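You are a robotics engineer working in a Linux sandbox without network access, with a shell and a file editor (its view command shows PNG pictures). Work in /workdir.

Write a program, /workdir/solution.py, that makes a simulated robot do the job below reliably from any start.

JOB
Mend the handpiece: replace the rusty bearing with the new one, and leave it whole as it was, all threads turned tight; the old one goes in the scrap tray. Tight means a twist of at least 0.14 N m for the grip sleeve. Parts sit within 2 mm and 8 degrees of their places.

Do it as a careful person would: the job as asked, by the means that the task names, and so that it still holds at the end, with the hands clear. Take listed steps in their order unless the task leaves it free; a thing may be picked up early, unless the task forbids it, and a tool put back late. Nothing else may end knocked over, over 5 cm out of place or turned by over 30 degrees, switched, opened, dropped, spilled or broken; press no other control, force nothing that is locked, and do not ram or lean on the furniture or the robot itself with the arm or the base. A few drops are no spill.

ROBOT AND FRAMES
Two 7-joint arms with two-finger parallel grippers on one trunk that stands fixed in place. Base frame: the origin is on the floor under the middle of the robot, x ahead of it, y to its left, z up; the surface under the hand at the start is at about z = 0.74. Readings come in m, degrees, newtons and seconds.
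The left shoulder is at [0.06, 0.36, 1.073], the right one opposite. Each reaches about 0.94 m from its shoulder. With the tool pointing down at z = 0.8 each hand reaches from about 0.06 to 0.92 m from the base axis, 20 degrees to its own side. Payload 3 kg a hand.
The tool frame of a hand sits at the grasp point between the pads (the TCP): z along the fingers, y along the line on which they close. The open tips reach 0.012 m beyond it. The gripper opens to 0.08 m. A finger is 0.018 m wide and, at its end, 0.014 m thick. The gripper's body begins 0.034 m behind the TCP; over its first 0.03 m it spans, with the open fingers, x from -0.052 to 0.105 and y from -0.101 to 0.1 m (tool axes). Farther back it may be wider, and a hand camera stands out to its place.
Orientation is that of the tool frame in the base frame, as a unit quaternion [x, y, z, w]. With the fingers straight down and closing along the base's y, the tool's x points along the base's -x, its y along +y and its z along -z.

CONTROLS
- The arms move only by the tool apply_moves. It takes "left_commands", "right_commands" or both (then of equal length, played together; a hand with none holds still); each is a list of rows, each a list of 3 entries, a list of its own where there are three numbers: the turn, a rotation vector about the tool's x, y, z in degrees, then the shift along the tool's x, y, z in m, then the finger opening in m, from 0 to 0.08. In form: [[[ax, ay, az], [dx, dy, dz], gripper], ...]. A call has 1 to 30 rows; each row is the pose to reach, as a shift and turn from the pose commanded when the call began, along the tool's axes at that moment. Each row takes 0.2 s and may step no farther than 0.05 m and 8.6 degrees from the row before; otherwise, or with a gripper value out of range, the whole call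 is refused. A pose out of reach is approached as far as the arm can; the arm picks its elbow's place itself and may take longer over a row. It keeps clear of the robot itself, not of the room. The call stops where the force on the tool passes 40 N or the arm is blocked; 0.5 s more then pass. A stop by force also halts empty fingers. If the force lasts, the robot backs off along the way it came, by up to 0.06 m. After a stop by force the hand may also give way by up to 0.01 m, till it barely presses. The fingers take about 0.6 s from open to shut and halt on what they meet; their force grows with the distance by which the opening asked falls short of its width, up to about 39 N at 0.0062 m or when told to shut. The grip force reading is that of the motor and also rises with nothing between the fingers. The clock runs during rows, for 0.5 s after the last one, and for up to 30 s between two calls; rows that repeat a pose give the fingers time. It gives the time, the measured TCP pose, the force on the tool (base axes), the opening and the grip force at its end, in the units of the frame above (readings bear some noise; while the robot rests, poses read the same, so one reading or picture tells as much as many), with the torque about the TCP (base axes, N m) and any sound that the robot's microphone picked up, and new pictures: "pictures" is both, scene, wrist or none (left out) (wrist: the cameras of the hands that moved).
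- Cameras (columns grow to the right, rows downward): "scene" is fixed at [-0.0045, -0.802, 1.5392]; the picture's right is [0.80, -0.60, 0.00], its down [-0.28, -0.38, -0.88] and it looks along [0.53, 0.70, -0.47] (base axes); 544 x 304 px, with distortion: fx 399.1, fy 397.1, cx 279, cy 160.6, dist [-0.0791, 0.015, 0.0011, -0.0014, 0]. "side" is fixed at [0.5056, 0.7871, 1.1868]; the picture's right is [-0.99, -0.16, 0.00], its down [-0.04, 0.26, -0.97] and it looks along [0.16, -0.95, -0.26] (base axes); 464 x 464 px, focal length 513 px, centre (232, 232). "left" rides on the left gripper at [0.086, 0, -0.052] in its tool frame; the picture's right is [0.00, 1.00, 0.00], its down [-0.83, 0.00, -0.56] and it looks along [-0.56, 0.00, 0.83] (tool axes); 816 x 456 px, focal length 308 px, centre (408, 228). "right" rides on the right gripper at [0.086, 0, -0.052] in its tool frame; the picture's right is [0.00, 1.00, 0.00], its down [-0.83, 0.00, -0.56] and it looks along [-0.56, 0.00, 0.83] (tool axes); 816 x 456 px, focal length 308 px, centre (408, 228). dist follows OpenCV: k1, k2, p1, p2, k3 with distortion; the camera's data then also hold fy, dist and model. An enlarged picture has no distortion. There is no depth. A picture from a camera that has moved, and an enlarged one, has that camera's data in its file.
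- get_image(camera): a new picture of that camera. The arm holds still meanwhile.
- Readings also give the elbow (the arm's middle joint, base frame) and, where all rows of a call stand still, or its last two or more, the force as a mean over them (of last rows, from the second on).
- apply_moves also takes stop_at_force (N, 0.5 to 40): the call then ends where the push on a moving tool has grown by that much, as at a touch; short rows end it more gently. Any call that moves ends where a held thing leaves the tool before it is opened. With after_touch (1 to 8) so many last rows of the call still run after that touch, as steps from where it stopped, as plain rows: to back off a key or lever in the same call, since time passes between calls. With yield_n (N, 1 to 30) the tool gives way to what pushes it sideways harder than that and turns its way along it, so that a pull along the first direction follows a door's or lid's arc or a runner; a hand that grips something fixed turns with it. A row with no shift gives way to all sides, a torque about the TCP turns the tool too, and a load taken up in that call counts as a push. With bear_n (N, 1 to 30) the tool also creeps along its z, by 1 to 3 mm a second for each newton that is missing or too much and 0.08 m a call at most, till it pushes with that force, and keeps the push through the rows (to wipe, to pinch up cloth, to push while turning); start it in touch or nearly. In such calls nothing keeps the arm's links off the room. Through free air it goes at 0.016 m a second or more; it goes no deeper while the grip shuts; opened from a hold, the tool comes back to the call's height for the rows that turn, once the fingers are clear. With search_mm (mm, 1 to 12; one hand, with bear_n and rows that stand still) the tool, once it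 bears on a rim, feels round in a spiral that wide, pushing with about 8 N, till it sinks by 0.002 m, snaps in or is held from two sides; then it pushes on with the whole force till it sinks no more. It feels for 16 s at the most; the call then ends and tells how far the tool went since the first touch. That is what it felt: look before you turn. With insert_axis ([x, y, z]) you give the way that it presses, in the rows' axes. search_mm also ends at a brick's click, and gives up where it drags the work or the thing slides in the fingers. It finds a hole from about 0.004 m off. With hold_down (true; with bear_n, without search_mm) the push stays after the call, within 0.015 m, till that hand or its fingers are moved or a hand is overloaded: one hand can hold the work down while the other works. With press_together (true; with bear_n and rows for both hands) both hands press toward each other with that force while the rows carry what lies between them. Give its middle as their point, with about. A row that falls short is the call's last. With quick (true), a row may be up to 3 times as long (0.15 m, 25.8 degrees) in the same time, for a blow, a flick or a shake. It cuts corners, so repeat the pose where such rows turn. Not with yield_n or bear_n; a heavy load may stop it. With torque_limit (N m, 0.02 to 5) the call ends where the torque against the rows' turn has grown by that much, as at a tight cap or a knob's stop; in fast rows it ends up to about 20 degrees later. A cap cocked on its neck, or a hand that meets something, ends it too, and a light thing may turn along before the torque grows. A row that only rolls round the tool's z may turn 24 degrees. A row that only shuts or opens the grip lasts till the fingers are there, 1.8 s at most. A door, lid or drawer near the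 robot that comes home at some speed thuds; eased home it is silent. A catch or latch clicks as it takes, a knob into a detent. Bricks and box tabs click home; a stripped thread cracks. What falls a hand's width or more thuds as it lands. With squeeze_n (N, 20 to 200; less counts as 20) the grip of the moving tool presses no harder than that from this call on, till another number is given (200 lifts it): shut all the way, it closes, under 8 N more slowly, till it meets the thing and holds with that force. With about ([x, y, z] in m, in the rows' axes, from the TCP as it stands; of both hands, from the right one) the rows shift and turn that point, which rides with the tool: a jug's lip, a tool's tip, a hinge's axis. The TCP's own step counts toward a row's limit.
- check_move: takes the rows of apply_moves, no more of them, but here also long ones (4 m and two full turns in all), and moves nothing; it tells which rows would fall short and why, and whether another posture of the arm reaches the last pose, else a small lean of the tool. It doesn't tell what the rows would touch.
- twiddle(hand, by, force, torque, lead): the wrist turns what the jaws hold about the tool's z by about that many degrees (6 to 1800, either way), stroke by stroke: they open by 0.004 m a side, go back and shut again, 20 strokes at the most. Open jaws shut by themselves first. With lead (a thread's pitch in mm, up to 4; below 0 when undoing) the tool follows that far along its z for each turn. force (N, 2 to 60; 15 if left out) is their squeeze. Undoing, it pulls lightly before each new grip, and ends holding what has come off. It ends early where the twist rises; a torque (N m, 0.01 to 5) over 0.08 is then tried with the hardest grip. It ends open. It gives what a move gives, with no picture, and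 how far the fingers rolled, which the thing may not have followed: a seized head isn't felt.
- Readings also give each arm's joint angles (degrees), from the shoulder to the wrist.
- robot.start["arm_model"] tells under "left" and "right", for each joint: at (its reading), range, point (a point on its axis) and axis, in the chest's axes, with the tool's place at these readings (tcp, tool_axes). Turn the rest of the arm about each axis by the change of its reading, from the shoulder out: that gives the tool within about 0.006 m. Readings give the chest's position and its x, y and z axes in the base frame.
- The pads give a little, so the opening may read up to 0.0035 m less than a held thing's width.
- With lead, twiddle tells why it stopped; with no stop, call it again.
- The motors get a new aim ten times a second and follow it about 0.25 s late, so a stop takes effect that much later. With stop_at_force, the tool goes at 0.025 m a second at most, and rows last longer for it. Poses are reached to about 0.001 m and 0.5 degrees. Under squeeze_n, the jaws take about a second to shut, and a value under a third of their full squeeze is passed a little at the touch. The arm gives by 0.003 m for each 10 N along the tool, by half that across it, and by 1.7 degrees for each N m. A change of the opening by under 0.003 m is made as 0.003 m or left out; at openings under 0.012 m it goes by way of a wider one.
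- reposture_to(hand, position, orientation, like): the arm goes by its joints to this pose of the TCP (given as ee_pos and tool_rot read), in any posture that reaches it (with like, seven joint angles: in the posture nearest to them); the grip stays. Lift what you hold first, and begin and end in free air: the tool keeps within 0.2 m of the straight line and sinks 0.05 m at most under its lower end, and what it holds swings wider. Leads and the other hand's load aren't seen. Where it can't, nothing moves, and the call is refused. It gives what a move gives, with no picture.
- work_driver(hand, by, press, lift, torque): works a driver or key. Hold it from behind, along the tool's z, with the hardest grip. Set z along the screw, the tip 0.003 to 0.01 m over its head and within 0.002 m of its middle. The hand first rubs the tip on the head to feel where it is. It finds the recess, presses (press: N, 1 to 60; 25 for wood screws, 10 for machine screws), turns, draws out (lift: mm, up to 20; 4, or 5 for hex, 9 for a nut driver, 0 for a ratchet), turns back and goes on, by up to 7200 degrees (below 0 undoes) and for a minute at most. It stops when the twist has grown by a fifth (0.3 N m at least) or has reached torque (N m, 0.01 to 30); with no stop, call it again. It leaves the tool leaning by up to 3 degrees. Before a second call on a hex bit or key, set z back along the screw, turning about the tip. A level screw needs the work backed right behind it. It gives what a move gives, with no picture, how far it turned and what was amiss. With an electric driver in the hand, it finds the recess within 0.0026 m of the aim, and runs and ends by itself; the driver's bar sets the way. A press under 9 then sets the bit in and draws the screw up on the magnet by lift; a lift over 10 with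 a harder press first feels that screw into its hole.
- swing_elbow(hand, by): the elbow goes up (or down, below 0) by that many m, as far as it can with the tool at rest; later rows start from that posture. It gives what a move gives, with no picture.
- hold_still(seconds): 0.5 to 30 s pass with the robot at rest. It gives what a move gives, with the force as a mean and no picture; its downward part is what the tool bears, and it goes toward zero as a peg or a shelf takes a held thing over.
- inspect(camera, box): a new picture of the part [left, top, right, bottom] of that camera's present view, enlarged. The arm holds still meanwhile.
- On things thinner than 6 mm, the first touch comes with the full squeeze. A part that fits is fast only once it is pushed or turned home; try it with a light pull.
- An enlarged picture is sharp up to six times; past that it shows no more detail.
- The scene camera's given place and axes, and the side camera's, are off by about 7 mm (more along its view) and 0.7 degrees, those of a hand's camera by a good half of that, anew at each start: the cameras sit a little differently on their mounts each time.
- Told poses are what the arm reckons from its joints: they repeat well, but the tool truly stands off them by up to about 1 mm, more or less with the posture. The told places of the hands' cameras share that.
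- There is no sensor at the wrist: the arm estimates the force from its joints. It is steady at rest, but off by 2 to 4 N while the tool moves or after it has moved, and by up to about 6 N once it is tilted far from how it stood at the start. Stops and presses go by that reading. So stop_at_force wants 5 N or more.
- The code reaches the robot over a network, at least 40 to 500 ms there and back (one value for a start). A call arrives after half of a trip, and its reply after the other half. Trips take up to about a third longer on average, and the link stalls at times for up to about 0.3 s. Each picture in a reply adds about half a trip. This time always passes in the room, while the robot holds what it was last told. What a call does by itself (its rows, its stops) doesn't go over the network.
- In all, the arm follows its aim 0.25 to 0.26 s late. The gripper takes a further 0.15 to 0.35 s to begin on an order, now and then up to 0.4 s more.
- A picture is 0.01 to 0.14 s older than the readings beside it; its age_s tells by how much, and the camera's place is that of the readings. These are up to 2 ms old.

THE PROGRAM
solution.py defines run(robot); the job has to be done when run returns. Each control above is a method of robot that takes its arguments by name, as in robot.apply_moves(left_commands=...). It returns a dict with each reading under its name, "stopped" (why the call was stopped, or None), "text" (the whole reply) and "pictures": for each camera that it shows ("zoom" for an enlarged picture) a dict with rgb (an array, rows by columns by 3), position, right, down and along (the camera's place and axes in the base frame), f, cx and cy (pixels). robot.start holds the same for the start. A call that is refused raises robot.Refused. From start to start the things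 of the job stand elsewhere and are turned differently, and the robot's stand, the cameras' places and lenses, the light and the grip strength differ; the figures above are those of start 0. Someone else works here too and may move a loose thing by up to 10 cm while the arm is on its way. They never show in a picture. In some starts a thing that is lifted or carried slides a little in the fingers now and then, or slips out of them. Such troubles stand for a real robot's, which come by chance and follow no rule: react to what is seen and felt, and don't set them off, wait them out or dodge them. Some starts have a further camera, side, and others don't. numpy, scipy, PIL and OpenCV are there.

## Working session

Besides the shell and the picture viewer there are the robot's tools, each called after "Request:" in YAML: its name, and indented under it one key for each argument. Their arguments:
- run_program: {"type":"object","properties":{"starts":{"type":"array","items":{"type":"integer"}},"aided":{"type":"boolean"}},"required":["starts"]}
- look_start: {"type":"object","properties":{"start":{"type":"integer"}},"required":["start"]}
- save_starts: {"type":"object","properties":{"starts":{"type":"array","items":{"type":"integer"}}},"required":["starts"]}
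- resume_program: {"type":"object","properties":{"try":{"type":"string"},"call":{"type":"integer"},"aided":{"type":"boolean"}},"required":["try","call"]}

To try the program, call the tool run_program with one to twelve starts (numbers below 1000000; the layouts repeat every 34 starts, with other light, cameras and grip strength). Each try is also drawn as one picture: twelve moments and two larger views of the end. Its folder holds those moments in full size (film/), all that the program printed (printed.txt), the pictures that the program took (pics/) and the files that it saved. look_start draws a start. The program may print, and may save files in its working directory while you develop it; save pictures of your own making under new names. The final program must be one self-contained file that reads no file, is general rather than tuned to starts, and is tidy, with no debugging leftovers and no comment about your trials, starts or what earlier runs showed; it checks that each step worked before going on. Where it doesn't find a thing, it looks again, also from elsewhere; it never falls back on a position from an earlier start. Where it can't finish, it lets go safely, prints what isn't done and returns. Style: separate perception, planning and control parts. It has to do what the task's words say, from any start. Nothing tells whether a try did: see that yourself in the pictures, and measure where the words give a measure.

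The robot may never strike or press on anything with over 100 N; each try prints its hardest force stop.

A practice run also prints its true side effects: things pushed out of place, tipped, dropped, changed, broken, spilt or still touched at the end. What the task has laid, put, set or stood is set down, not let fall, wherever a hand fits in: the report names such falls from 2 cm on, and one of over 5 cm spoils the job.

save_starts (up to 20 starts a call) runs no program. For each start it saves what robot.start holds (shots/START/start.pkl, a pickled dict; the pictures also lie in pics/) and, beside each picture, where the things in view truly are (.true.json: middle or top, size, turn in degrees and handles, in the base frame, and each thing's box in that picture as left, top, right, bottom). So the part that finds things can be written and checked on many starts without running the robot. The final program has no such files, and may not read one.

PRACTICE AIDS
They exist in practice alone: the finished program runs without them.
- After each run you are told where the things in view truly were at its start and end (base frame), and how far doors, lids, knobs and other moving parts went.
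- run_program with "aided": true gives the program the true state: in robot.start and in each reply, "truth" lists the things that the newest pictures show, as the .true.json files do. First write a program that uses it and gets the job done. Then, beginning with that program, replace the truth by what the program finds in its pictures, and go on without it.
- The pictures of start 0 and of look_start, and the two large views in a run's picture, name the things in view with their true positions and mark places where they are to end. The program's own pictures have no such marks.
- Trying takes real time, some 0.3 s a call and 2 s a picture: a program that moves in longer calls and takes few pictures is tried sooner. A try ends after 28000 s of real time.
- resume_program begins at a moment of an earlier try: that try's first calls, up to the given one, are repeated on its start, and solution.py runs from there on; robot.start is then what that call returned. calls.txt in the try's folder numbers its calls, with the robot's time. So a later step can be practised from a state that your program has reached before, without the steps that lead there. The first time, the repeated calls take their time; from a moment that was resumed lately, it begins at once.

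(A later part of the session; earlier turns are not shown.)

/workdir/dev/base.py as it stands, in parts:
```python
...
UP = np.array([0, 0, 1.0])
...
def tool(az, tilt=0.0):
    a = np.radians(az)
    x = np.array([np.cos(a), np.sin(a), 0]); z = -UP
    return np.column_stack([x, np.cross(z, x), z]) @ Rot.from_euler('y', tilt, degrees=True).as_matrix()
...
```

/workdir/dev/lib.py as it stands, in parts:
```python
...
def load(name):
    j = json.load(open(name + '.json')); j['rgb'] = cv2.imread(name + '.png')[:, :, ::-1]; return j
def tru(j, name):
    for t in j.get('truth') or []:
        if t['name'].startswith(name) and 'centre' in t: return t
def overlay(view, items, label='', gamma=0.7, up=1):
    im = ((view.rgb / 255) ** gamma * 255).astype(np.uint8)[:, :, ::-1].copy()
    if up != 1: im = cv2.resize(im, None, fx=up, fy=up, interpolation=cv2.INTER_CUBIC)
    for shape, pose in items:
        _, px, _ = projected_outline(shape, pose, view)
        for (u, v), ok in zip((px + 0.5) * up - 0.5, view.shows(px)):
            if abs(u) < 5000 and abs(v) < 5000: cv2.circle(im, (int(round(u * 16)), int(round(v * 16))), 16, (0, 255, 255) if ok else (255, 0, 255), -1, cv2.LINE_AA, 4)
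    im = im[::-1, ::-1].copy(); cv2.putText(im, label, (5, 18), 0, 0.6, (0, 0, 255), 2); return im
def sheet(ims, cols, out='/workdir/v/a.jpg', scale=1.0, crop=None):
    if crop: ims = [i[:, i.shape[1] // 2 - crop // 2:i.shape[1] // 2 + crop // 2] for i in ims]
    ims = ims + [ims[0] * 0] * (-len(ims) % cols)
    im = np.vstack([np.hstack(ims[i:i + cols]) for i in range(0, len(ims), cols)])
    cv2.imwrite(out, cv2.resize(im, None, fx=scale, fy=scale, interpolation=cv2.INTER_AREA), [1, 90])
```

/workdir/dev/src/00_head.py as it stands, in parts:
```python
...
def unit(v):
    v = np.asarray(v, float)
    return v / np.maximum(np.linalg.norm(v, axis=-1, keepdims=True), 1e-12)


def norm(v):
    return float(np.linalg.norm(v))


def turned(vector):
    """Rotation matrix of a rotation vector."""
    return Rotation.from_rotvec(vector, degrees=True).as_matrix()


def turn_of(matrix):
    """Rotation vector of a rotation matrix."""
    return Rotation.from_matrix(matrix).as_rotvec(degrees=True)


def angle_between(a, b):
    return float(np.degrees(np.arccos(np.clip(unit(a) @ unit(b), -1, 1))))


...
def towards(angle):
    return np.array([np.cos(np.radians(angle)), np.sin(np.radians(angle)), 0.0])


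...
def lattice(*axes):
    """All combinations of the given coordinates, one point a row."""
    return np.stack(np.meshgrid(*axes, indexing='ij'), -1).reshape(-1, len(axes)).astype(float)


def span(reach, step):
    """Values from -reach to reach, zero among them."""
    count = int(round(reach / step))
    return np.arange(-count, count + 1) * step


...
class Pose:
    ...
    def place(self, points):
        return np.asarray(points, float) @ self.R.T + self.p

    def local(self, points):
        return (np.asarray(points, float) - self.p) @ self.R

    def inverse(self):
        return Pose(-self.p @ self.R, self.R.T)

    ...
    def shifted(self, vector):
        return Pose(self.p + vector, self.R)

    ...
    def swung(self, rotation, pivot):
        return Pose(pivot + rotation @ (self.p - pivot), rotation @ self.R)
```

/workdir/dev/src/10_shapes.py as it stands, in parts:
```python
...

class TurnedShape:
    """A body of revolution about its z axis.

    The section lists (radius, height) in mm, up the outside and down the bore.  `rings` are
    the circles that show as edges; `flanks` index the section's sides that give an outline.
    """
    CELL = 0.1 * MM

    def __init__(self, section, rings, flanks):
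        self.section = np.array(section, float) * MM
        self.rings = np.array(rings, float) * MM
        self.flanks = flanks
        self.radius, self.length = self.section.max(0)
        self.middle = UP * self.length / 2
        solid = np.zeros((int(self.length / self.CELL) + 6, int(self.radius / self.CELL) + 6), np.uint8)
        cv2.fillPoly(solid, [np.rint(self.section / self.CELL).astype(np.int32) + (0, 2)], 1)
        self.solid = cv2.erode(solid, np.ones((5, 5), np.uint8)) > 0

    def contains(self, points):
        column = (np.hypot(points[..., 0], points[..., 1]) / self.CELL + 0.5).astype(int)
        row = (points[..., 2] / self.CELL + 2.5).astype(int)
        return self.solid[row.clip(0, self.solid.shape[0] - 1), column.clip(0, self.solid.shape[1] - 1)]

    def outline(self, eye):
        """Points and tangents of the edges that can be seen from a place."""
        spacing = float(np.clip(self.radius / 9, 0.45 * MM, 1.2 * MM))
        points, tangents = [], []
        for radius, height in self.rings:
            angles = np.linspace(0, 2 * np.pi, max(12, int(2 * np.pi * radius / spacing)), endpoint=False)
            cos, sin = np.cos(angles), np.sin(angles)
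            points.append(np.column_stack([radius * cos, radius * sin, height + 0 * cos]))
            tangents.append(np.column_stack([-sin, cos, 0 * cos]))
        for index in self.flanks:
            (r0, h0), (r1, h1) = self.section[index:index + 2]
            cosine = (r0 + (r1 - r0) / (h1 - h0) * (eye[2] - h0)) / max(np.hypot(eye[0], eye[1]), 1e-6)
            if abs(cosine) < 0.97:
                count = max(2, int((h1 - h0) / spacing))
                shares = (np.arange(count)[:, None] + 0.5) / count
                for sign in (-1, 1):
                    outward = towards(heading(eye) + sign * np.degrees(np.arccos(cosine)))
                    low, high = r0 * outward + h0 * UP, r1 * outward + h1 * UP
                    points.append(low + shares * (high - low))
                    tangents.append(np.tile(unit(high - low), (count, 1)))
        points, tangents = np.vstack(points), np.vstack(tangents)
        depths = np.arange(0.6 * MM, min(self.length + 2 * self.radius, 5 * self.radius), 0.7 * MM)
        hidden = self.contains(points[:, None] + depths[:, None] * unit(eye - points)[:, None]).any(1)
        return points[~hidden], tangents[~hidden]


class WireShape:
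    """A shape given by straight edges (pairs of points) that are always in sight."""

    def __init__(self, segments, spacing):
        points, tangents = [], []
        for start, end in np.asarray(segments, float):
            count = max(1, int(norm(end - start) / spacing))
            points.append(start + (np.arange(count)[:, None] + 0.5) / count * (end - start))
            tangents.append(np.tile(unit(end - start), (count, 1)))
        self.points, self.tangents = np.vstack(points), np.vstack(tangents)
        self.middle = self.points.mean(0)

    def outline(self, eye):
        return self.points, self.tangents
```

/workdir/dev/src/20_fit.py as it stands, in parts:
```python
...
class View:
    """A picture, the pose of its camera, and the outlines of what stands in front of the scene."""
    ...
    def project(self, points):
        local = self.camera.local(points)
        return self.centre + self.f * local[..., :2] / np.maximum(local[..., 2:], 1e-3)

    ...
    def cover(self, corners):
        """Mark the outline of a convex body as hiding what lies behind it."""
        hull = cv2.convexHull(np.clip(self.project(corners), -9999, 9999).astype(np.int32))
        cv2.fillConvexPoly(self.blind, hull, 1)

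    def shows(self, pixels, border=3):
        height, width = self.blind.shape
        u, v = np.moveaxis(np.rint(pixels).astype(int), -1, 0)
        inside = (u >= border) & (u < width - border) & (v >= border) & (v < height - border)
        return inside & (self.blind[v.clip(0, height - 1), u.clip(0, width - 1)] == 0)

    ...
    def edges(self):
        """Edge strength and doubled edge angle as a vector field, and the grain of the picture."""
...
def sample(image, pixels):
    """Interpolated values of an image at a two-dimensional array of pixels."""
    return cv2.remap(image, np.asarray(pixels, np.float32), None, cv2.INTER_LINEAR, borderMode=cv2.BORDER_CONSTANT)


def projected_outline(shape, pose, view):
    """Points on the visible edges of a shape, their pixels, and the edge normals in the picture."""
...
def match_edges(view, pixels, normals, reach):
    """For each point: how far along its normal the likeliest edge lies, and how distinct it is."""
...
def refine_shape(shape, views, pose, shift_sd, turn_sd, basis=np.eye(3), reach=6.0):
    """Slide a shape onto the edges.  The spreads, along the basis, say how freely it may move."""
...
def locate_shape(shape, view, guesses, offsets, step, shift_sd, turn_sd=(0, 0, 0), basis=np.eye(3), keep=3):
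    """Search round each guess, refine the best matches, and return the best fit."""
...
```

View /workdir/v/a.jpg

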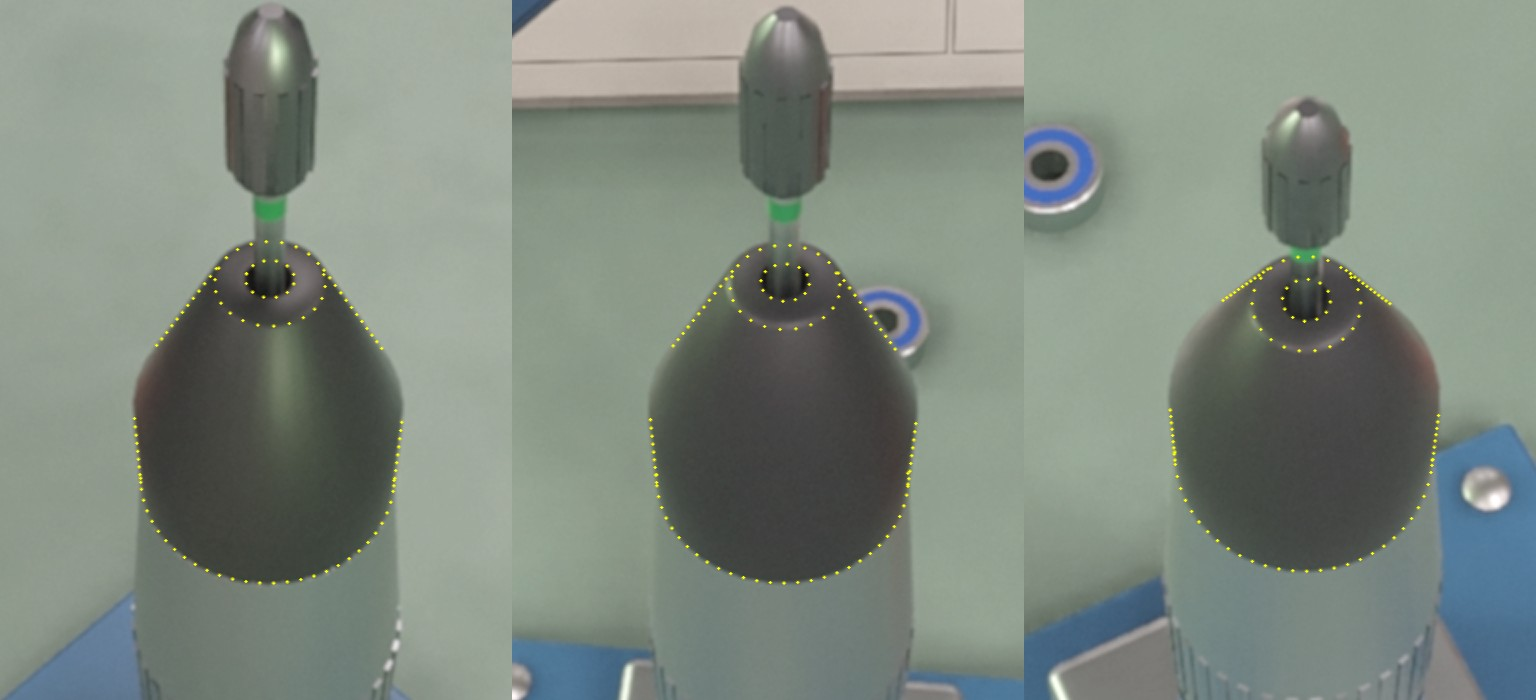

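```bash
cd /workdir/dev && python3 - <<'E'
s=open('src/10_shapes.py').read()
a=s.index('class TurnedShape'); b=s.index('class WireShape')
s=s[:a]+'''class TurnedShape:
    """A body of revolution about its z axis, with its foot at the origin.

    All lists hold (radius, height) in mm: `outside` runs up the outside, `bore` down the
    inside, and `rings` are further circles that show as edges.
    """
    CELL = 0.1 * MM

    def __init__(self, outside, bore, rings):
        self.outside = np.array(outside, float) * MM
        self.rings = np.array(rings, float).reshape(-1, 2) * MM
        self.radius, self.length = self.outside.max(0)
        self.middle = UP * self.length / 2
        self.spacing = float(np.clip(self.radius / 9, 0.45 * MM, 1.2 * MM))
        section = np.vstack([self.outside, np.array(bore, float) * MM])
        section[section[:, 0] == 0, 0] = -MM
        solid = np.zeros((int(self.length / self.CELL) + 6, int(self.radius / self.CELL) + 6), np.uint8)
        cv2.fillPoly(solid, [np.rint(section / self.CELL).astype(np.int32) + (0, 2)], 1)
        self.solid = cv2.erode(solid, np.ones((5, 5), np.uint8)) > 0

    def contains(self, points):
        column = (np.hypot(points[..., 0], points[..., 1]) / self.CELL + 0.5).astype(int)
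        row = (points[..., 2] / self.CELL + 2.5).astype(int)
        return self.solid[row.clip(0, self.solid.shape[0] - 1), column.clip(0, self.solid.shape[1] - 1)]

    def arc(self, radius, height, start, end):
        count = int(round(abs(end - start) * radius / self.spacing))
        angles = start + (np.arange(count) + 0.5) / max(count, 1) * (end - start)
        cos, sin = np.cos(angles), np.sin(angles)
        return np.column_stack([radius * cos, radius * sin, height + 0 * cos]), np.column_stack([-sin, cos, 0 * cos])

    def silhouette(self, eye):
        """Lines along the flanks where they turn away from the eye, joined by arcs."""
        bearing, distance = np.arctan2(eye[1], eye[0]), max(np.hypot(eye[0], eye[1]), 1e-6)
        corners = np.vstack([[0, 0], self.outside, [0, self.length]])
        pieces, previous = [], None
        for (r0, h0), (r1, h1) in zip(corners, corners[1:]):
            cosine = (r0 + (r1 - r0) / max(h1 - h0, 1e-9) * (eye[2] - h0)) / distance
            half = np.arccos(np.clip(cosine, -1, 1))
            for sign in (-1, 1):
                if previous is not None:
                    pieces.append(self.arc(r0, h0, bearing + sign * previous, bearing + sign * half))
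                if abs(cosine) < 0.99:
                    outward = towards(np.degrees(bearing + sign * half))
                    pieces.append(straight(r0 * outward + h0 * UP, r1 * outward + h1 * UP, 1.3 * self.spacing))
            previous = half
        return pieces

    def outline(self, eye):
        """Points and tangents of the edges that can be seen from a place."""
        pieces = self.silhouette(eye) + [self.arc(radius, height, 0, 2 * np.pi) for radius, height in self.rings]
        points, tangents = (np.vstack(column) for column in zip(*pieces))
        depths = np.arange(0.6 * MM, min(self.length + 2 * self.radius, 0.04), 0.7 * MM)
        hidden = self.contains(points[:, None] + depths[:, None] * unit(eye - points)[:, None]).any(1)
        return points[~hidden], tangents[~hidden]


class WireShape:
    """A shape given by pieces of edge that are always in sight."""

    def __init__(self, pieces):
        self.points, self.tangents = (np.vstack(column) for column in zip(*pieces))
        self.middle = self.points.mean(0)

    def outline(self, eye):
        return self.points, self.tangents


def straight(start, end, spacing):
    """Points and tangents along a straight edge."""
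    count = int(round(norm(end - start) / spacing))
    shares = (np.arange(count)[:, None] + 0.5) / max(count, 1)
    return start + shares * (end - start), np.tile(unit(end - start), (count, 1))
'''
open('src/10_shapes.py','w').write(s)
E
cat >> lib.py <<'E'
from scipy.spatial import cKDTree
def bundle(build, x0, sd, iters=8, radii=(6, 5, 4, 3, 2, 2, 1.5, 1.5)):
    """build(x) -> list of (view, mount, shape, pose). Gauss-Newton on edge matches."""
    x = np.array(x0, float); x0 = x.copy(); sd = np.array(sd, float)
    def outl(item):
        v, m, s, p = item; v.camera = v.told @ m; return projected_outline(s, p, v)[1:]
    for r in radii[:iters]:
        M = []
        for it in build(x):
            px, n = outl(it); ok = it[0].shows(px); px, n = px[ok], n[ok]
            g, w = match_edges(it[0], px, n, r); M.append((px, n, g, w))
        def res(x):
            o = []
            for it, (px, n, g, w) in zip(build(x), M):
                q, m = outl(it)
                k = cKDTree(np.c_[q, 6 * (m[:, 0]**2 - m[:, 1]**2), 12 * m[:, 0] * m[:, 1]]).query(np.c_[px, 6 * (n[:, 0]**2 - n[:, 1]**2), 12 * n[:, 0] * n[:, 1]])[1]
                mm = m[k] * np.sign((m[k] * n).sum(1))[:, None]
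                o.append(((q[k] - px) * unit(n + mm)).sum(1))
            return np.concatenate(o)
        g = np.concatenate([m[2] for m in M]); w = np.concatenate([m[3] for m in M])
        J = np.zeros((len(g), len(x)))
        for i in np.nonzero(sd)[0]:
            h = 0.02; d = np.eye(len(x))[i] * h; c = (res(x + d) - res(x - d)) / (2 * h); c[np.abs(c) > 60] = 0; J[:, i] = c * sd[i]
        st = np.zeros(len(x)); mv = (x - x0) / np.maximum(sd, 1e-9)
        for _ in range(4):
            t = 0.25 * w / (1 + ((g - J @ st) / (0.4 * r)) ** 2) ** 2
            st = np.linalg.solve(J.T @ (J * t[:, None]) + np.eye(len(x)), J.T @ (t * g) - mv)
        x = x + st * sd
    e = g - J @ st
    for it in build(x): outl(it)
    return x, np.mean(np.minimum(1.6 * w, 1) * np.exp(-0.5 * e ** 2)), np.median(np.abs(e))
def mount(x): return Pose(np.array(x[:3]) * MM, turned(x[3:6]))
E
cat > cal2.py <<'E'
from lib import *
def cone(c): return TurnedShape([(c[0],0),(c[1],c[2]),(c[3],c[4]),(c[5],c[7])],[(c[6],c[7]),(c[6],22),(4,20),(9,6),(9,0)],[(c[6],c[7])])
c0=[11.5,11.5,11,4.6,26,3.8,1.8,27]
out={}
for st,H in [(16,(690,70)),(0,(690,70)),(1,(660,-70)),(8,(790,170)),(22,(790,170))]:
    V=[View(load(f[:-4])) for f in sorted(glob.glob(f'../runs/026_start{st}/cal_*.png'))]
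    # initial mount shift from single fits
    d=[]
    for v in V:
        f=locate_shape(cone(c0),v,[Pose(np.array([*H,863])*MM)],lattice(span(.008,.0005),span(.008,.0005),[0]),.0005,(.003,.003,.003))
        d.append(v.told.R.T@(np.array([*H,863])*MM-f.pose.p))
    m0=np.median(d,0)/MM
    n=len(V)
    def build(x): 
        s=cone(x[8:16]); return [(v,mount(x),s,Pose((np.array([x[6],x[7],863])+x[16+3*i:19+3*i])*MM)) for i,v in enumerate(V)]
    x,sup,e=bundle(build,[*m0,0,0,0,*H,*c0]+[0]*3*n,[3,3,3,.4,.4,.4,1,1,.0,.2,1,.5,1,.5,.3,.3]+[.1]*3*n)
    print(st,'mount',x[:6],'H',x[6:8]-H,'cone',x[8:16],'%.2f %.2f'%(sup,e),'jit',x[16:].std().round(3)); out[st]=x[:6].tolist()
json.dump(out,open('mounts.json','w'))
E
time python3 cal2.py
```

```text
16 mount [ 0.709 -0.752  1.592 -0.104  0.208  0.176] H [ 0.27  -0.158] cone [11.5   11.499 10.768  4.601 26.464  3.8    1.857 26.965] 0.79 0.39 jit 0.042
0 mount [ 3.001 -0.152  0.839 -0.295 -0.071 -0.052] H [ 0.315 -0.399] cone [11.5   11.466 10.913  4.62  26.349  3.8    1.918 26.978] 0.80 0.21 jit 0.02
1 mount [-1.253  1.339 -2.847 -0.048  0.085  0.088] H [ 0.79 -0.03] cone [11.5   11.488 10.945  4.656 26.399  3.8    1.904 27.031] 0.93 0.17 jit 0.045
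8 mount [-0.975 -2.226 -3.564 -0.244 -0.082 -0.074] H [0.196 0.066] cone [11.5   11.481 10.91   4.656 26.383  3.8    1.916 27.052] 0.89 0.18 jit 0.035
22 mount [ 1.522  2.103  0.664 -0.105  0.106  0.08 ] H [ 0.507 -0.704] cone [11.5   11.489 10.923  4.593 26.44   3.8    1.915 26.987] 0.92 0.18 jit 0.04
real	0m22.689s
user	0m26.123s
sys	0m0.264s
```

```bash
cd /workdir/dev && cat >> lib.py <<'E'
def told_mount(st, side):
    s = pickle.load(open(f'/workdir/shots/{st}/start.pkl', 'rb'))
    return Pose(np.array(s[side + '_ee_pos']), Rotation.from_quat(s[side + '_tool_rot']).as_matrix()).inverse() @ View(s['pictures'][side]).told
E
cat > cal3.py <<'E'
from lib import *
M=json.load(open('mounts.json'))
for st in [0,1,2,4,8,16,22]:
    for side in ('left','right'):
        m=told_mount(st,side); print(st,side,m.p*1e3,turn_of(m.R@np.array([[0,1,0],[-.8263,0,-.5633],[-.5633,0,.8263]])),end=' | ')
    print()
ims=[]
for st,side in ((1,'right'),(8,'left')):
    j=load(f'../runs/026_start{st}/fing_16'); v=View(j,mount(M[str(st)])); tool=v.told@told_mount(st,side).inverse(); w=j['width']
    for plane in 'xz':
        Y,S=np.meshgrid(np.arange(-2,18,.05),np.arange(-16,16,.05))
        P=np.dstack([Y*0+8.75,Y+w*500,S]) if plane=='x' else np.dstack([S,Y+w*500,S*0-6.5])
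        im=sample(v.rgb,v.project(tool.place(P*MM))); im=((im/255)**.5*255).astype('u1')[:,:,::-1].copy()
        for k in range(0,18,5): cv2.line(im,((k+2)*20,0),((k+2)*20,640),(0,255,255),1); cv2.putText(im,str(k),((k+2)*20+2,630),0,.5,(0,0,255))
        for k in range(-15,16,5): cv2.line(im,(0,(k+16)*20),(400,(k+16)*20),(0,255,255),1); cv2.putText(im,str(k),(2,(k+16)*20),0,.5,(0,0,255))
        ims.append(im)
sheet(ims,4)
E
python3 cal3.py
```

```text
0 left [ 86.1     0.095 -52.3  ] [-0.138 -0.011 -0.036] | 0 right [ 85.8  -0.1 -52.5] [-0.092 -0.    -0.028] | 
1 left [ 86.4   0.2 -52. ] [-0.008  0.075  0.056] | 1 right [ 86.401   0.527 -52.9  ] [-0.009  0.119 -0.016] | 
2 left [ 86.8   0.3 -52.6] [-0.035  0.017  0.052] | 2 right [ 87.2     0.274 -52.9  ] [-0.064 -0.     0.079] | 
4 left [ 86.6     0.127 -52.1  ] [0.004 0.116 0.075] | 4 right [ 87.6   0.  -52.1] [-0.034  0.103  0.059] | 
8 left [ 86.1   0.7 -52.5] [ 0.023  0.013 -0.031] | 8 right [ 86.7   0.8 -52.5] [ 0.031  0.005 -0.062] | 
16 left [ 86.    0.2 -52.5] [0.015 0.132 0.001] | 16 right [ 85.9   0.6 -52.7] [-0.004  0.092  0.005] | 
22 left [ 86.    0.4 -52.2] [-0.009  0.046  0.028] | 22 right [ 85.9   0.2 -52.5] [0.001 0.067 0.05 ] | 
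```

View /workdir/v/a.jpg

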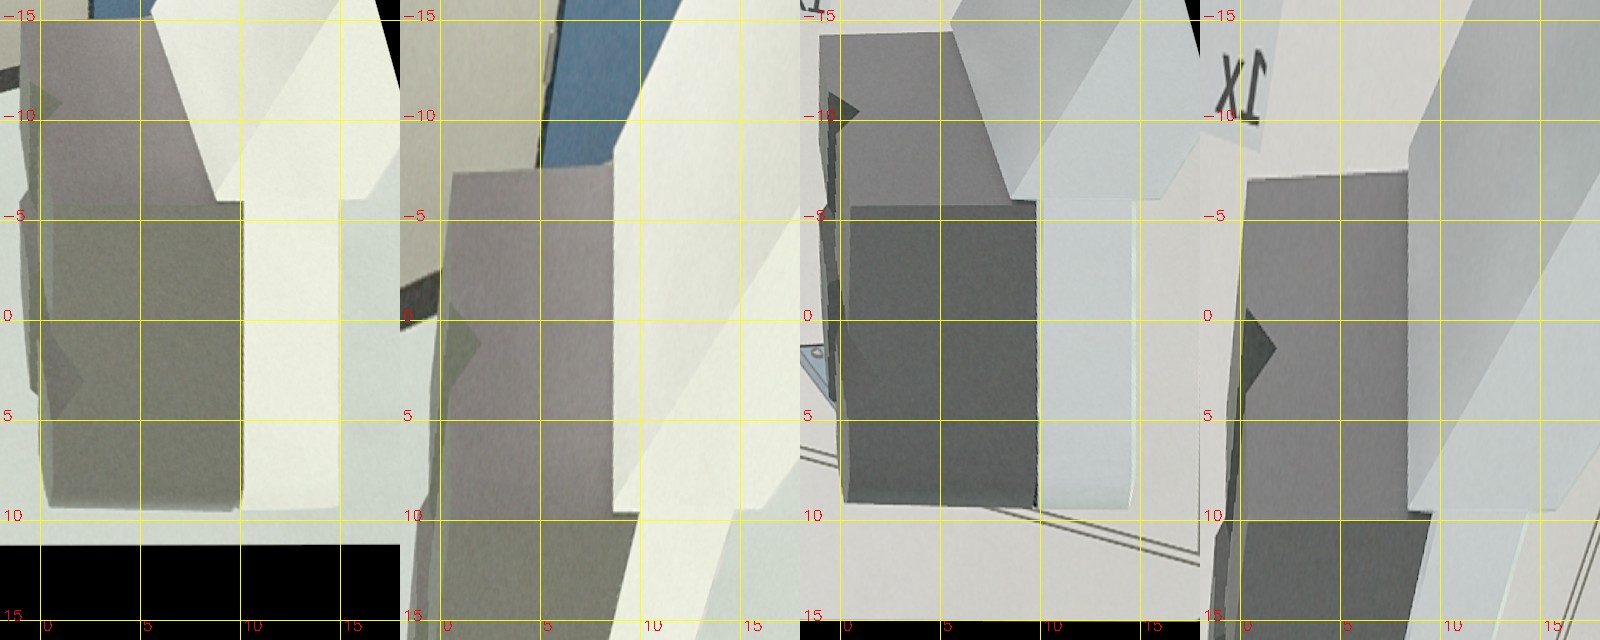

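```bash
cd /workdir/dev && cat > t.py <<'E'
from lib import *
import re
CT=np.array([[0,1,0],[-.8263,0,-.5633],[-.5633,0,.8263]]).T
for run in ['023_start16','024_start16']:
  for l in open(f'../runs/{run}/printed.txt'):
    m=re.match(r'(\w+) .*hand \[([^\]]*)\]',l)
    if m:
        v=View(load(f'../runs/{run}/'+m[1])); p=np.array(m[2].split(),float); R=v.told.R@CT.T
        print(m[1],p,(v.told.p-p)@R*1e3)
E
python3 t.py
```

```text
red_held [0.69  0.07  0.905] [ 86.924  -0.451 -52.224]
spring_held [0.69 0.07 0.91] [ 86.852  -0.207 -52.219]
spacer_held [0.69 0.07 0.91] [ 86.837  -0.192 -52.544]
rusty_grip [0.691 0.07  0.839] [ 86.935  -0.137 -52.071]
rusty_up [0.691 0.069 0.858] [ 86.789  -0.142 -52.081]
rusty_held [0.691 0.07  0.905] [ 86.785   0.007 -52.231]
new_held [0.69 0.07 0.9 ] [ 86.667   0.148 -52.624]
new_on [0.69  0.07  0.899] [ 86.501  -0.365 -52.429]
new_seated [0.692 0.07  0.917] [ 87.15   -0.339 -52.887]
spacer_over [0.691 0.069 0.905] [ 87.054  -0.273 -52.354]
spacer_on [0.69  0.07  0.919] [ 86.844  -0.318 -52.357]
spring_over [0.691 0.069 0.905] [ 86.845  -0.135 -52.317]
spring_on [0.69 0.07 0.92] [ 86.635  -0.245 -52.118]
red_over [0.692 0.07  0.9  ] [ 86.692  -0.042 -52.515]
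red_over [0.69 0.07 0.9 ] [ 86.867  -0.236 -52.579]
red_on [0.69 0.07 0.92] [ 86.555  -0.126 -52.353]
sleeve_over [0.691 0.069 0.925] [ 86.644   0.477 -51.841]
sleeve_touch [0.691 0.07  0.853] [ 86.826  -0.303 -52.573]
sleeve_tw0 [0.691 0.069 0.852] [ 86.422  -0.356 -52.385]
sleeve_tw1 [0.689 0.07  0.853] [ 86.762   0.257 -52.351]
```

```bash
cd /workdir/dev && cat > cal4.py <<'E'
from lib import *
M=json.load(open('mounts.json'))
CT=Rotation.from_matrix(np.array([[0,1,0],[-.8263,0,-.5633],[-.5633,0,.8263]]).T).as_matrix()
M0=Pose(np.array([86.6,0,-52.4])*MM,CT)
def segs(x): return [((x[0],x[1],-5),(x[0],x[2],9)),((-6.5,x[3],x[5]),(9,x[4],x[5])),((8.75,1,x[6]),(8.75,8.3,x[7])),((8.75,1,x[8]),(8.75,14,x[9])),((x[10],.8,-6.5),(x[11],8,-6.5)),((x[0],x[12],-5),(x[0],x[13],9))]
def fingers(x,w):
    return WireShape([straight(*((np.array(s)+[0,w*500,0])*[1,sg,1]*MM),.7*MM) for s in segs(x) for sg in (1,-1)])
x0=[8.75,9.9,9.9,8.5,8.5,-6.5,-5.8,-5.8,9.3,9.5,-7.3,-7.6,14.7,14.7]
D=[]
for k,st in enumerate(M):
    for w in (16,40,80):
        j=load(f'../runs/026_start{st}/fing_{w}'); v=View(j); D.append((v,k,st,j['width']))
def build(x): return [(v,mount(M[st]),fingers(x,w),(v.told@M0.inverse()).shifted(v.told.R@x[14+3*k:17+3*k]*MM)) for v,k,st,w in D]
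x,s,e=bundle(build,x0+[0]*15,[.5]*14+[.15]*15,radii=(9,7,5,4,3,2,1.5,1.5)); print(x[:14],x[14:].reshape(5,3),s,e); print(np.round(segs(x),2).tolist())
B=build(x); sheet([overlay(B[i][0],[B[i][2:]]) for i in (0,5,6,13)],2)
E
python3 cal4.py
```

```text
[ 9.092  9.521  9.479  7.997  8.027 -6.18  -5.357 -5.389  9.672  9.955 -6.764 -7.157 14.458 14.245] [[-0.364 -0.177 -0.499]
 [-0.031  0.06   0.024]
 [ 0.073  0.086  0.093]
 [-0.19   0.098  0.278]
 [ 0.019 -0.453  0.261]] 0.797874983380671 0.4306143358595065
[[[9.09, 9.52, -5.0], [9.09, 9.48, 9.0]], [[-6.5, 8.0, -6.18], [9.0, 8.03, -6.18]], [[8.75, 1.0, -5.36], [8.75, 8.3, -5.39]], [[8.75, 1.0, 9.67], [8.75, 14.0, 9.95]], [[-6.76, 0.8, -6.5], [-7.16, 8.0, -6.5]], [[9.09, 14.46, -5.0], [9.09, 14.24, 9.0]]]
```

View /workdir/v/a.jpg

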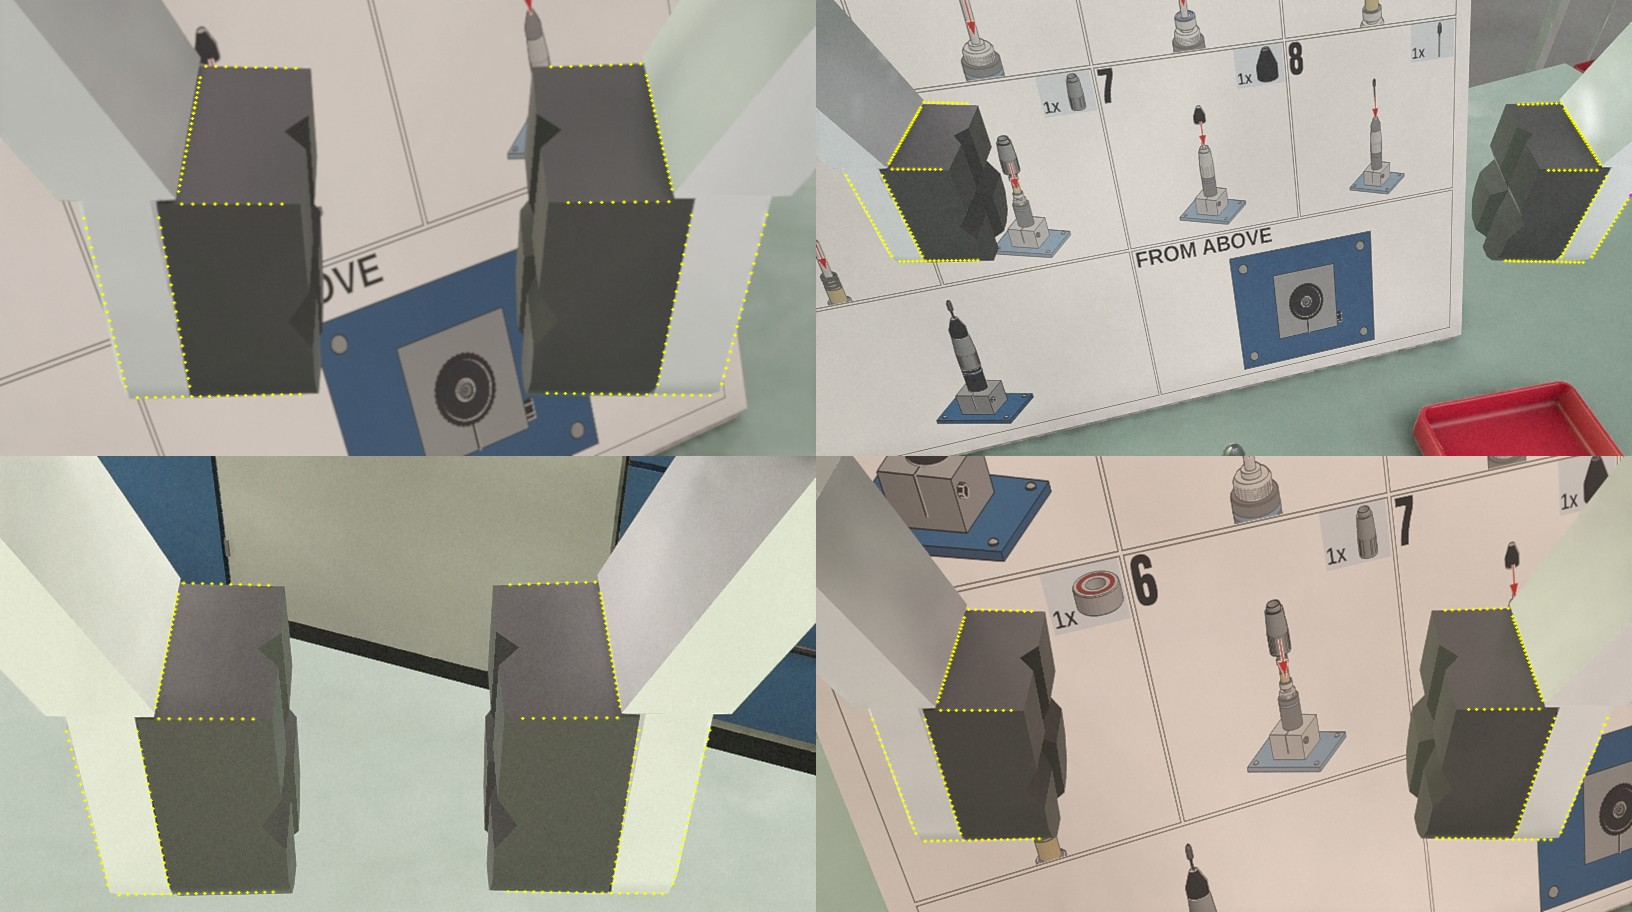

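```bash
cd /workdir/dev && cat >> src/10_shapes.py <<'E'


# Edges of one fingertip in the tool frame (mm), with y counted from the face of its pad.
FINGER_EDGES = np.array([
    [(9.09, 9.52, -5.0), (9.09, 9.48, 9.0)], [(9.09, 14.46, -5.0), (9.09, 14.24, 9.0)],
    [(-6.5, 8.0, -6.18), (9.0, 8.03, -6.18)], [(-6.76, 0.8, -6.5), (-7.16, 8.0, -6.5)],
    [(8.75, 1.0, -5.36), (8.75, 8.3, -5.39)], [(8.75, 1.0, 9.67), (8.75, 14.0, 9.95)]]) * MM
FINGER_BLOCKS = [lattice((-9.3, 9.3), (-0.4, 15), (-6.5, 10)) * MM,
                 np.vstack([lattice((-10, 10), (8, 17), [-6]), lattice((-10, 10), (19, 28), [-30])]) * MM]
CAMERA_MOUNT = Pose(np.array([86.6, 0, -52.4]) * MM,
                    Rotation.from_matrix([[0, -0.8263, -0.5633], [1, 0, 0], [0, -0.5633, 0.8263]]).as_matrix())


def on_both_fingers(points, opening):
    return [(points + (0, opening / 2, 0)) * (1, side, 1) for side in (1, -1)]


def finger_shape(opening):
    return WireShape([straight(*edge, 0.7 * MM) for edges in on_both_fingers(FINGER_EDGES, opening) for edge in edges])
E
cat > cal5.py <<'E'
from lib import *
import time
M=json.load(open('mounts.json'))
def cal(j,w):
    v=View(j); tool=v.told@CAMERA_MOUNT.inverse()
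    f=locate_shape(finger_shape(w),v,[tool],lattice(span(.008,.0007),span(.008,.0007),span(.007,.001))@v.told.R.T,.0007,[.003]*3,[.2]*3)
    E=CAMERA_MOUNT.inverse()@f.pose.inverse()@v.told
    return f,E
for st,side in ((16,'left'),(0,'left'),(1,'right'),(8,'left'),(22,'left')):
    s=pickle.load(open(f'../shots/{st}/start.pkl','rb')); print(st,'bundle',np.array(M[str(st)]))
    ref=(CAMERA_MOUNT@mount(M[str(st)]))
    for n,j,w in [('start',s['pictures'][side],s[side+'_width'])]+[(w,j,j['width']) for w in (80,40,16) for j in [load(f'../runs/026_start{st}/fing_{w}')]]:
        f,E=cal(j,w); D=(CAMERA_MOUNT@E)@ref.inverse()
        print('   ',n,w,'%.2f'%f.support,'tcp err',D.p*1e3,'rot',turn_of(D.R))
o=[];t=time.time()
for st in range(34):
    s=pickle.load(open(f'../shots/{st}/start.pkl','rb'))
    for side in ('left','right'):
        f,E=cal(s['pictures'][side],s[side+'_width']); o.append([f.support,*(E.p*1e3),*turn_of(E.R)])
o=np.array(o); print(o.min(0),o.mean(0),o.std(0),o.max(0),(time.time()-t)/68,sep='\n')
E
python3 cal5.py
```

```text
16 bundle [ 0.709 -0.752  1.592 -0.104  0.208  0.176]
    start 0.08 0.87 tcp err [-0.62   0.25   0.459] rot [0.123 0.107 0.075]
    80 0.08 0.91 tcp err [-0.708  0.257  0.497] rot [0.063 0.117 0.1  ]
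    40 0.04 0.89 tcp err [-0.631  0.308  0.432] rot [0.046 0.077 0.091]
    16 0.016 0.83 tcp err [-0.617  0.312  0.431] rot [0.03  0.03  0.101]
0 bundle [ 3.001 -0.152  0.839 -0.295 -0.071 -0.052]
    start 0.08 0.91 tcp err [ 0.087 -0.016 -0.026] rot [-0.133  0.274  0.053]
    80 0.08 0.91 tcp err [0.037 0.002 0.013] rot [-0.122  0.253  0.064]
    40 0.04 0.84 tcp err [ 0.037  0.021 -0.001] rot [-0.073  0.219  0.059]
    16 0.016 0.84 tcp err [ 0.077  0.03  -0.017] rot [-0.218  0.046  0.119]
1 bundle [-1.253  1.339 -2.847 -0.048  0.085  0.088]
    start 0.08 0.93 tcp err [ 0.077 -0.12  -0.044] rot [-0.041  0.047  0.076]
    80 0.08 0.93 tcp err [ 0.054 -0.108 -0.018] rot [-0.093  0.048  0.104]
    40 0.0401 0.90 tcp err [ 0.212 -0.088 -0.106] rot [-0.082  0.036  0.07 ]
    16 0.016 0.81 tcp err [ 0.101 -0.077 -0.038] rot [-0.036  0.012  0.092]
8 bundle [-0.975 -2.226 -3.564 -0.244 -0.082 -0.074]
    start 0.0801 0.95 tcp err [ 0.414  0.164 -0.334] rot [ 0.016  0.222 -0.068]
    80 0.0801 0.90 tcp err [ 0.384  0.165 -0.323] rot [ 0.037  0.219 -0.041]
    40 0.0399 0.86 tcp err [ 0.247  0.19  -0.177] rot [-0.031  0.167 -0.004]
    16 0.016 0.80 tcp err [ 0.372  0.21  -0.261] rot [-0.078  0.068  0.014]
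22 bundle [ 1.522  2.103  0.664 -0.105  0.106  0.08 ]
    start 0.0801 0.91 tcp err [-0.16   0.028 -0.527] rot [0.054 0.109 0.039]
    80 0.0801 0.89 tcp err [-0.181  0.042 -0.503] rot [0.037 0.113 0.056]
    40 0.0399 0.90 tcp err [-0.395  0.    -0.371] rot [0.036 0.108 0.049]
    16 0.0161 0.85 tcp err [-0.094 -0.004 -0.554] rot [0.024 0.149 0.058]
[ 0.539 -4.32  -6.614 -8.491 -0.032 -0.149 -0.337]
[ 0.876  0.464 -0.266 -0.204 -0.003 -0.002 -0.009]
[0.094 2.372 2.419 4.289 0.014 0.064 0.146]
[0.958 5.915 4.009 7.885 0.032 0.13  0.293]
0.15899402253768025
```

```bash
cd /workdir/dev && cat >> lib.py <<'E'
_E = {}
def err_of(st, side):
    if (st, side) not in _E:
        s = pickle.load(open(f'/workdir/shots/{st}/start.pkl', 'rb')); v = View(s['pictures'][side])
        f = locate_shape(finger_shape(s[side + '_width']), v, [v.told @ CAMERA_MOUNT.inverse()], lattice(span(.008,.0007),span(.008,.0007),span(.011,.001)) @ v.told.R.T, .0007, [.003]*3, [.2]*3)
        _E[st, side] = CAMERA_MOUNT.inverse() @ f.pose.inverse() @ v.told
    return _E[st, side]
def dview(name):
    st = int(name.split('start')[1].split('/')[0]); j = load('/workdir/runs/' + name); side = 'right' if st % 34 in (1, 28) else 'left'
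    v = View(j, err_of(st, side)); v.E = err_of(st, side); v.tool = v.told @ CAMERA_MOUNT.inverse(); v.j = j
    for b in FINGER_BLOCKS:
        for c in on_both_fingers(b, j['width']): v.cover(v.tool.place(c))
    return v
E
cat > cal6.py <<'E'
from lib import *
import sys
def bearing(c): 
    R,h,ch,so,si,b,rim=c; return TurnedShape([(R-ch,0),(R,ch),(R,h-ch),(R-ch,h)],[(b,h),(b,0)],[(so,h),(si,h),(b,h),(rim,h)])
def spacer(c): R,h,b,rim=c; return TurnedShape([(R,0),(R,h)],[(b,h),(b,0)],[(b,h),(rim,h)])
def spring(c): R,h,w,b=c; return TurnedShape([(R-w,0),(R-.3*w,.3*w),(R,w),(R,h-w),(R-.3*w,h-.3*w),(R-w,h)],[(b,h-w),(b,w)],[(b,h-w)])
def sleeve(c): return TurnedShape([(c[0],0),(c[0],c[1]),(c[2],c[3]),(c[4],c[3]),(c[4],c[5])],[(c[6],c[5]),(c[6],40),(11,10),(11,0)],[(c[2],c[3]),(c[4],c[3]),(c[4],c[5]),(c[6],c[5])])
def bur(c): return TurnedShape([(c[0]-.4,0),(c[0],.5),(c[0],c[1]),(c[2],c[3]),(c[2],c[4]),(c[5],c[6]),(c[7],c[8])],[(0,c[8]),(0,0)],[(c[0],c[9])])
J={'new':(bearing,[8.5,7,.3,7.3,4.95,3.25,8.3],[0,.2,.2,.3,.3,.3,.2],'bearing',['023_start16/new_held','023_start16/new_on','023_start16/new_seated','026_start1/bearing_far','026_start8/bearing_far','026_start0/bearing_far']),
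'red':(bearing,[7.5,6,.3,6.35,4.85,3.25,7.3],[0,.2,.2,.3,.3,.3,.2],'red',['023_start16/red_held','023_start16/red_over','024_start16/red_over','024_start16/red_on','018_start0/red_seat','019_start0/red_held','019_start6/red_held']),
'rusty':(bearing,[8.5,7,.3,7.3,4.95,3.25,8.3],[0,.2,.2,.3,.3,.3,.2],'rusty',['023_start16/rusty_held','023_start16/rusty_up','023_start16/rusty_grip']),
'spacer':(spacer,[6,12,3.35,5.9],[0,.2,.3,.2],'brass',['023_start16/spacer_held','023_start16/spacer_over','023_start16/spacer_on','019_start0/spacer_held','019_start6/spacer_held']),
'spring':(spring,[6,10,.7,4.5],[0,.4,.2,.3],'prel',['023_start16/spring_held','023_start16/spring_over','023_start16/spring_on','019_start0/spring_held','019_start6/spring_held']),
'sleeve':(sleeve,[13.5,22,11.5,48,9,54,7.9],[.1,2,.2,.5,.3,.0,.3],'grip',['018_start0/sleeve_seat','018_start0/sleeve_held','018_start0/sleeve_parked','018_start0/cone_held','024_start16/sleeve_over','024_start16/sleeve_tw1','025_start16/cone_in']),
'bur':(bur,[1.175,34,3,35.5,42.5,2.2,46,.8,48,30.5],[.1,1,.2,1,1,.3,1,.3,0,1],'grind',['018_start0/bur_seat','018_start0/bur_held','018_start0/bur_parked','018_start0/bur_block','025_start16/bur_out','025_start16/bur_blk','026_start1/cal_94_30','026_start8/cal_94_-180'])}
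ims=[]
for name in sys.argv[1:]:
    mk,c0,sd,tn,files=J[name]; V=[dview(f) for f in files]; P=[];V2=[]
    for v,f in zip(V,files):
        t=tru(v.j,tn)
        if not t: print('no truth',f); continue
        g=Pose(np.array(t['centre'])-mk(c0).middle)
        P.append(locate_shape(mk(c0),v,[g],lattice(span(.002,.0004),span(.002,.0004),span(.001,.001)),.0004,[.001]*3,[1.5,1.5,0]).pose); V2.append(v)
    n=len(c0)
    def build(x):
        s=mk(x[:n]); return [(v,v.E,s,p.swung(turned([*x[n+5*i+3:n+5*i+5],0]),p.place(s.middle)).shifted(x[n+5*i:n+5*i+3]*MM)) for i,(v,p) in enumerate(zip(V2,P))]
    x,s,e=bundle(build,c0+[0]*5*len(P),sd+[.7,.7,.7,1,1]*len(P),radii=(7,5,4,3,2,2,1.5,1.5)); print(name,x[:n].round(2).tolist(),'%.2f %.2f'%(s,e))
    for v,m,s,p in build(x):
        f=refine_shape(s,[v],p,[.003]*3,[3,3,0]); c=f.pose.place(s.middle)
        print('   ',(c-tru(v.j,tn)['centre'])*1e3,'tilt %.1f/%d sup %.2f'%(angle_between(f.pose.axis,UP),tru(v.j,tn)['tilt'],f.support),'tool',v.tool.local(c)*1e3)
        o=overlay(v,[(s,f.pose)]); u=int(np.clip(815-v.project(c)[0],135,680)); ims.append(o[:,u-135:u+135])
sheet(ims,6 if len(ims)<19 else 7,scale=1 if len(ims)<19 else .85)
E
python3 cal6.py new red rusty
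```

```text
new [8.5, 7.0, 0.28, 7.1, 4.72, 3.18, 8.26] 0.81 0.32
    [ 0.509 -0.316  0.395] tilt 0.1/0 sup 0.91 tool [ 2.254 -0.023 10.429]
    [ 0.076  0.075 -0.652] tilt 2.9/4 sup 0.76 tool [-0.209  0.146 61.479]
    [-0.023 -0.302 -0.273] tilt 1.8/3 sup 0.70 tool [-45.387   1.353  75.484]
    [ 1.519  0.208 -1.393] tilt 0.6/0 sup 0.85 tool [ 24.657  -0.855 250.014]
    [-0.229  1.151 -1.164] tilt 0.7/0 sup 0.88 tool [ 25.632   0.736 249.845]
    [ 0.082  0.064 -1.557] tilt 0.9/0 sup 0.86 tool [ 25.54   -0.551 249.655]
red [7.5, 6.09, 0.24, 6.13, 4.77, 3.25, 7.27] 0.80 0.36
    [-0.164  0.377 -0.644] tilt 0.3/0 sup 0.88 tool [-0.238 -0.063 13.364]
    [-0.686  0.132 -0.2  ] tilt 0.2/0 sup 0.85 tool [-1.007 -0.027 11.311]
    [-0.205  0.094 -0.544] tilt 0.1/0 sup 0.85 tool [-0.633 -0.033 10.722]
    [-0.051 -0.005 -0.475] tilt 1.0/0 sup 0.75 tool [-0.293  0.176 69.425]
    [ 0.372 -0.076 -0.813] tilt 1.3/0 sup 0.75 tool [-31.036  -0.182  53.566]
    [ 0.401 -0.556 -0.721] tilt 0.6/2 sup 0.91 tool [-5.925 -0.005  9.858]
    [-0.508 -0.818  0.518] tilt 1.7/0 sup 0.90 tool [-2.931  0.057  7.577]
rusty [8.5, 7.04, 0.29, 7.1, 4.72, 3.21, 8.25] 0.80 0.29
    [ 0.115 -0.04  -0.028] tilt 0.3/0 sup 0.90 tool [ 0.138 -0.017  8.357]
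    [ 0.726 -0.395 -0.158] tilt 0.1/0 sup 0.75 tool [-5.043 -0.009  7.681]
    [ 0.649 -0.336 -0.274] tilt 0.6/0 sup 0.74 tool [-4.99   0.011  7.456]
```

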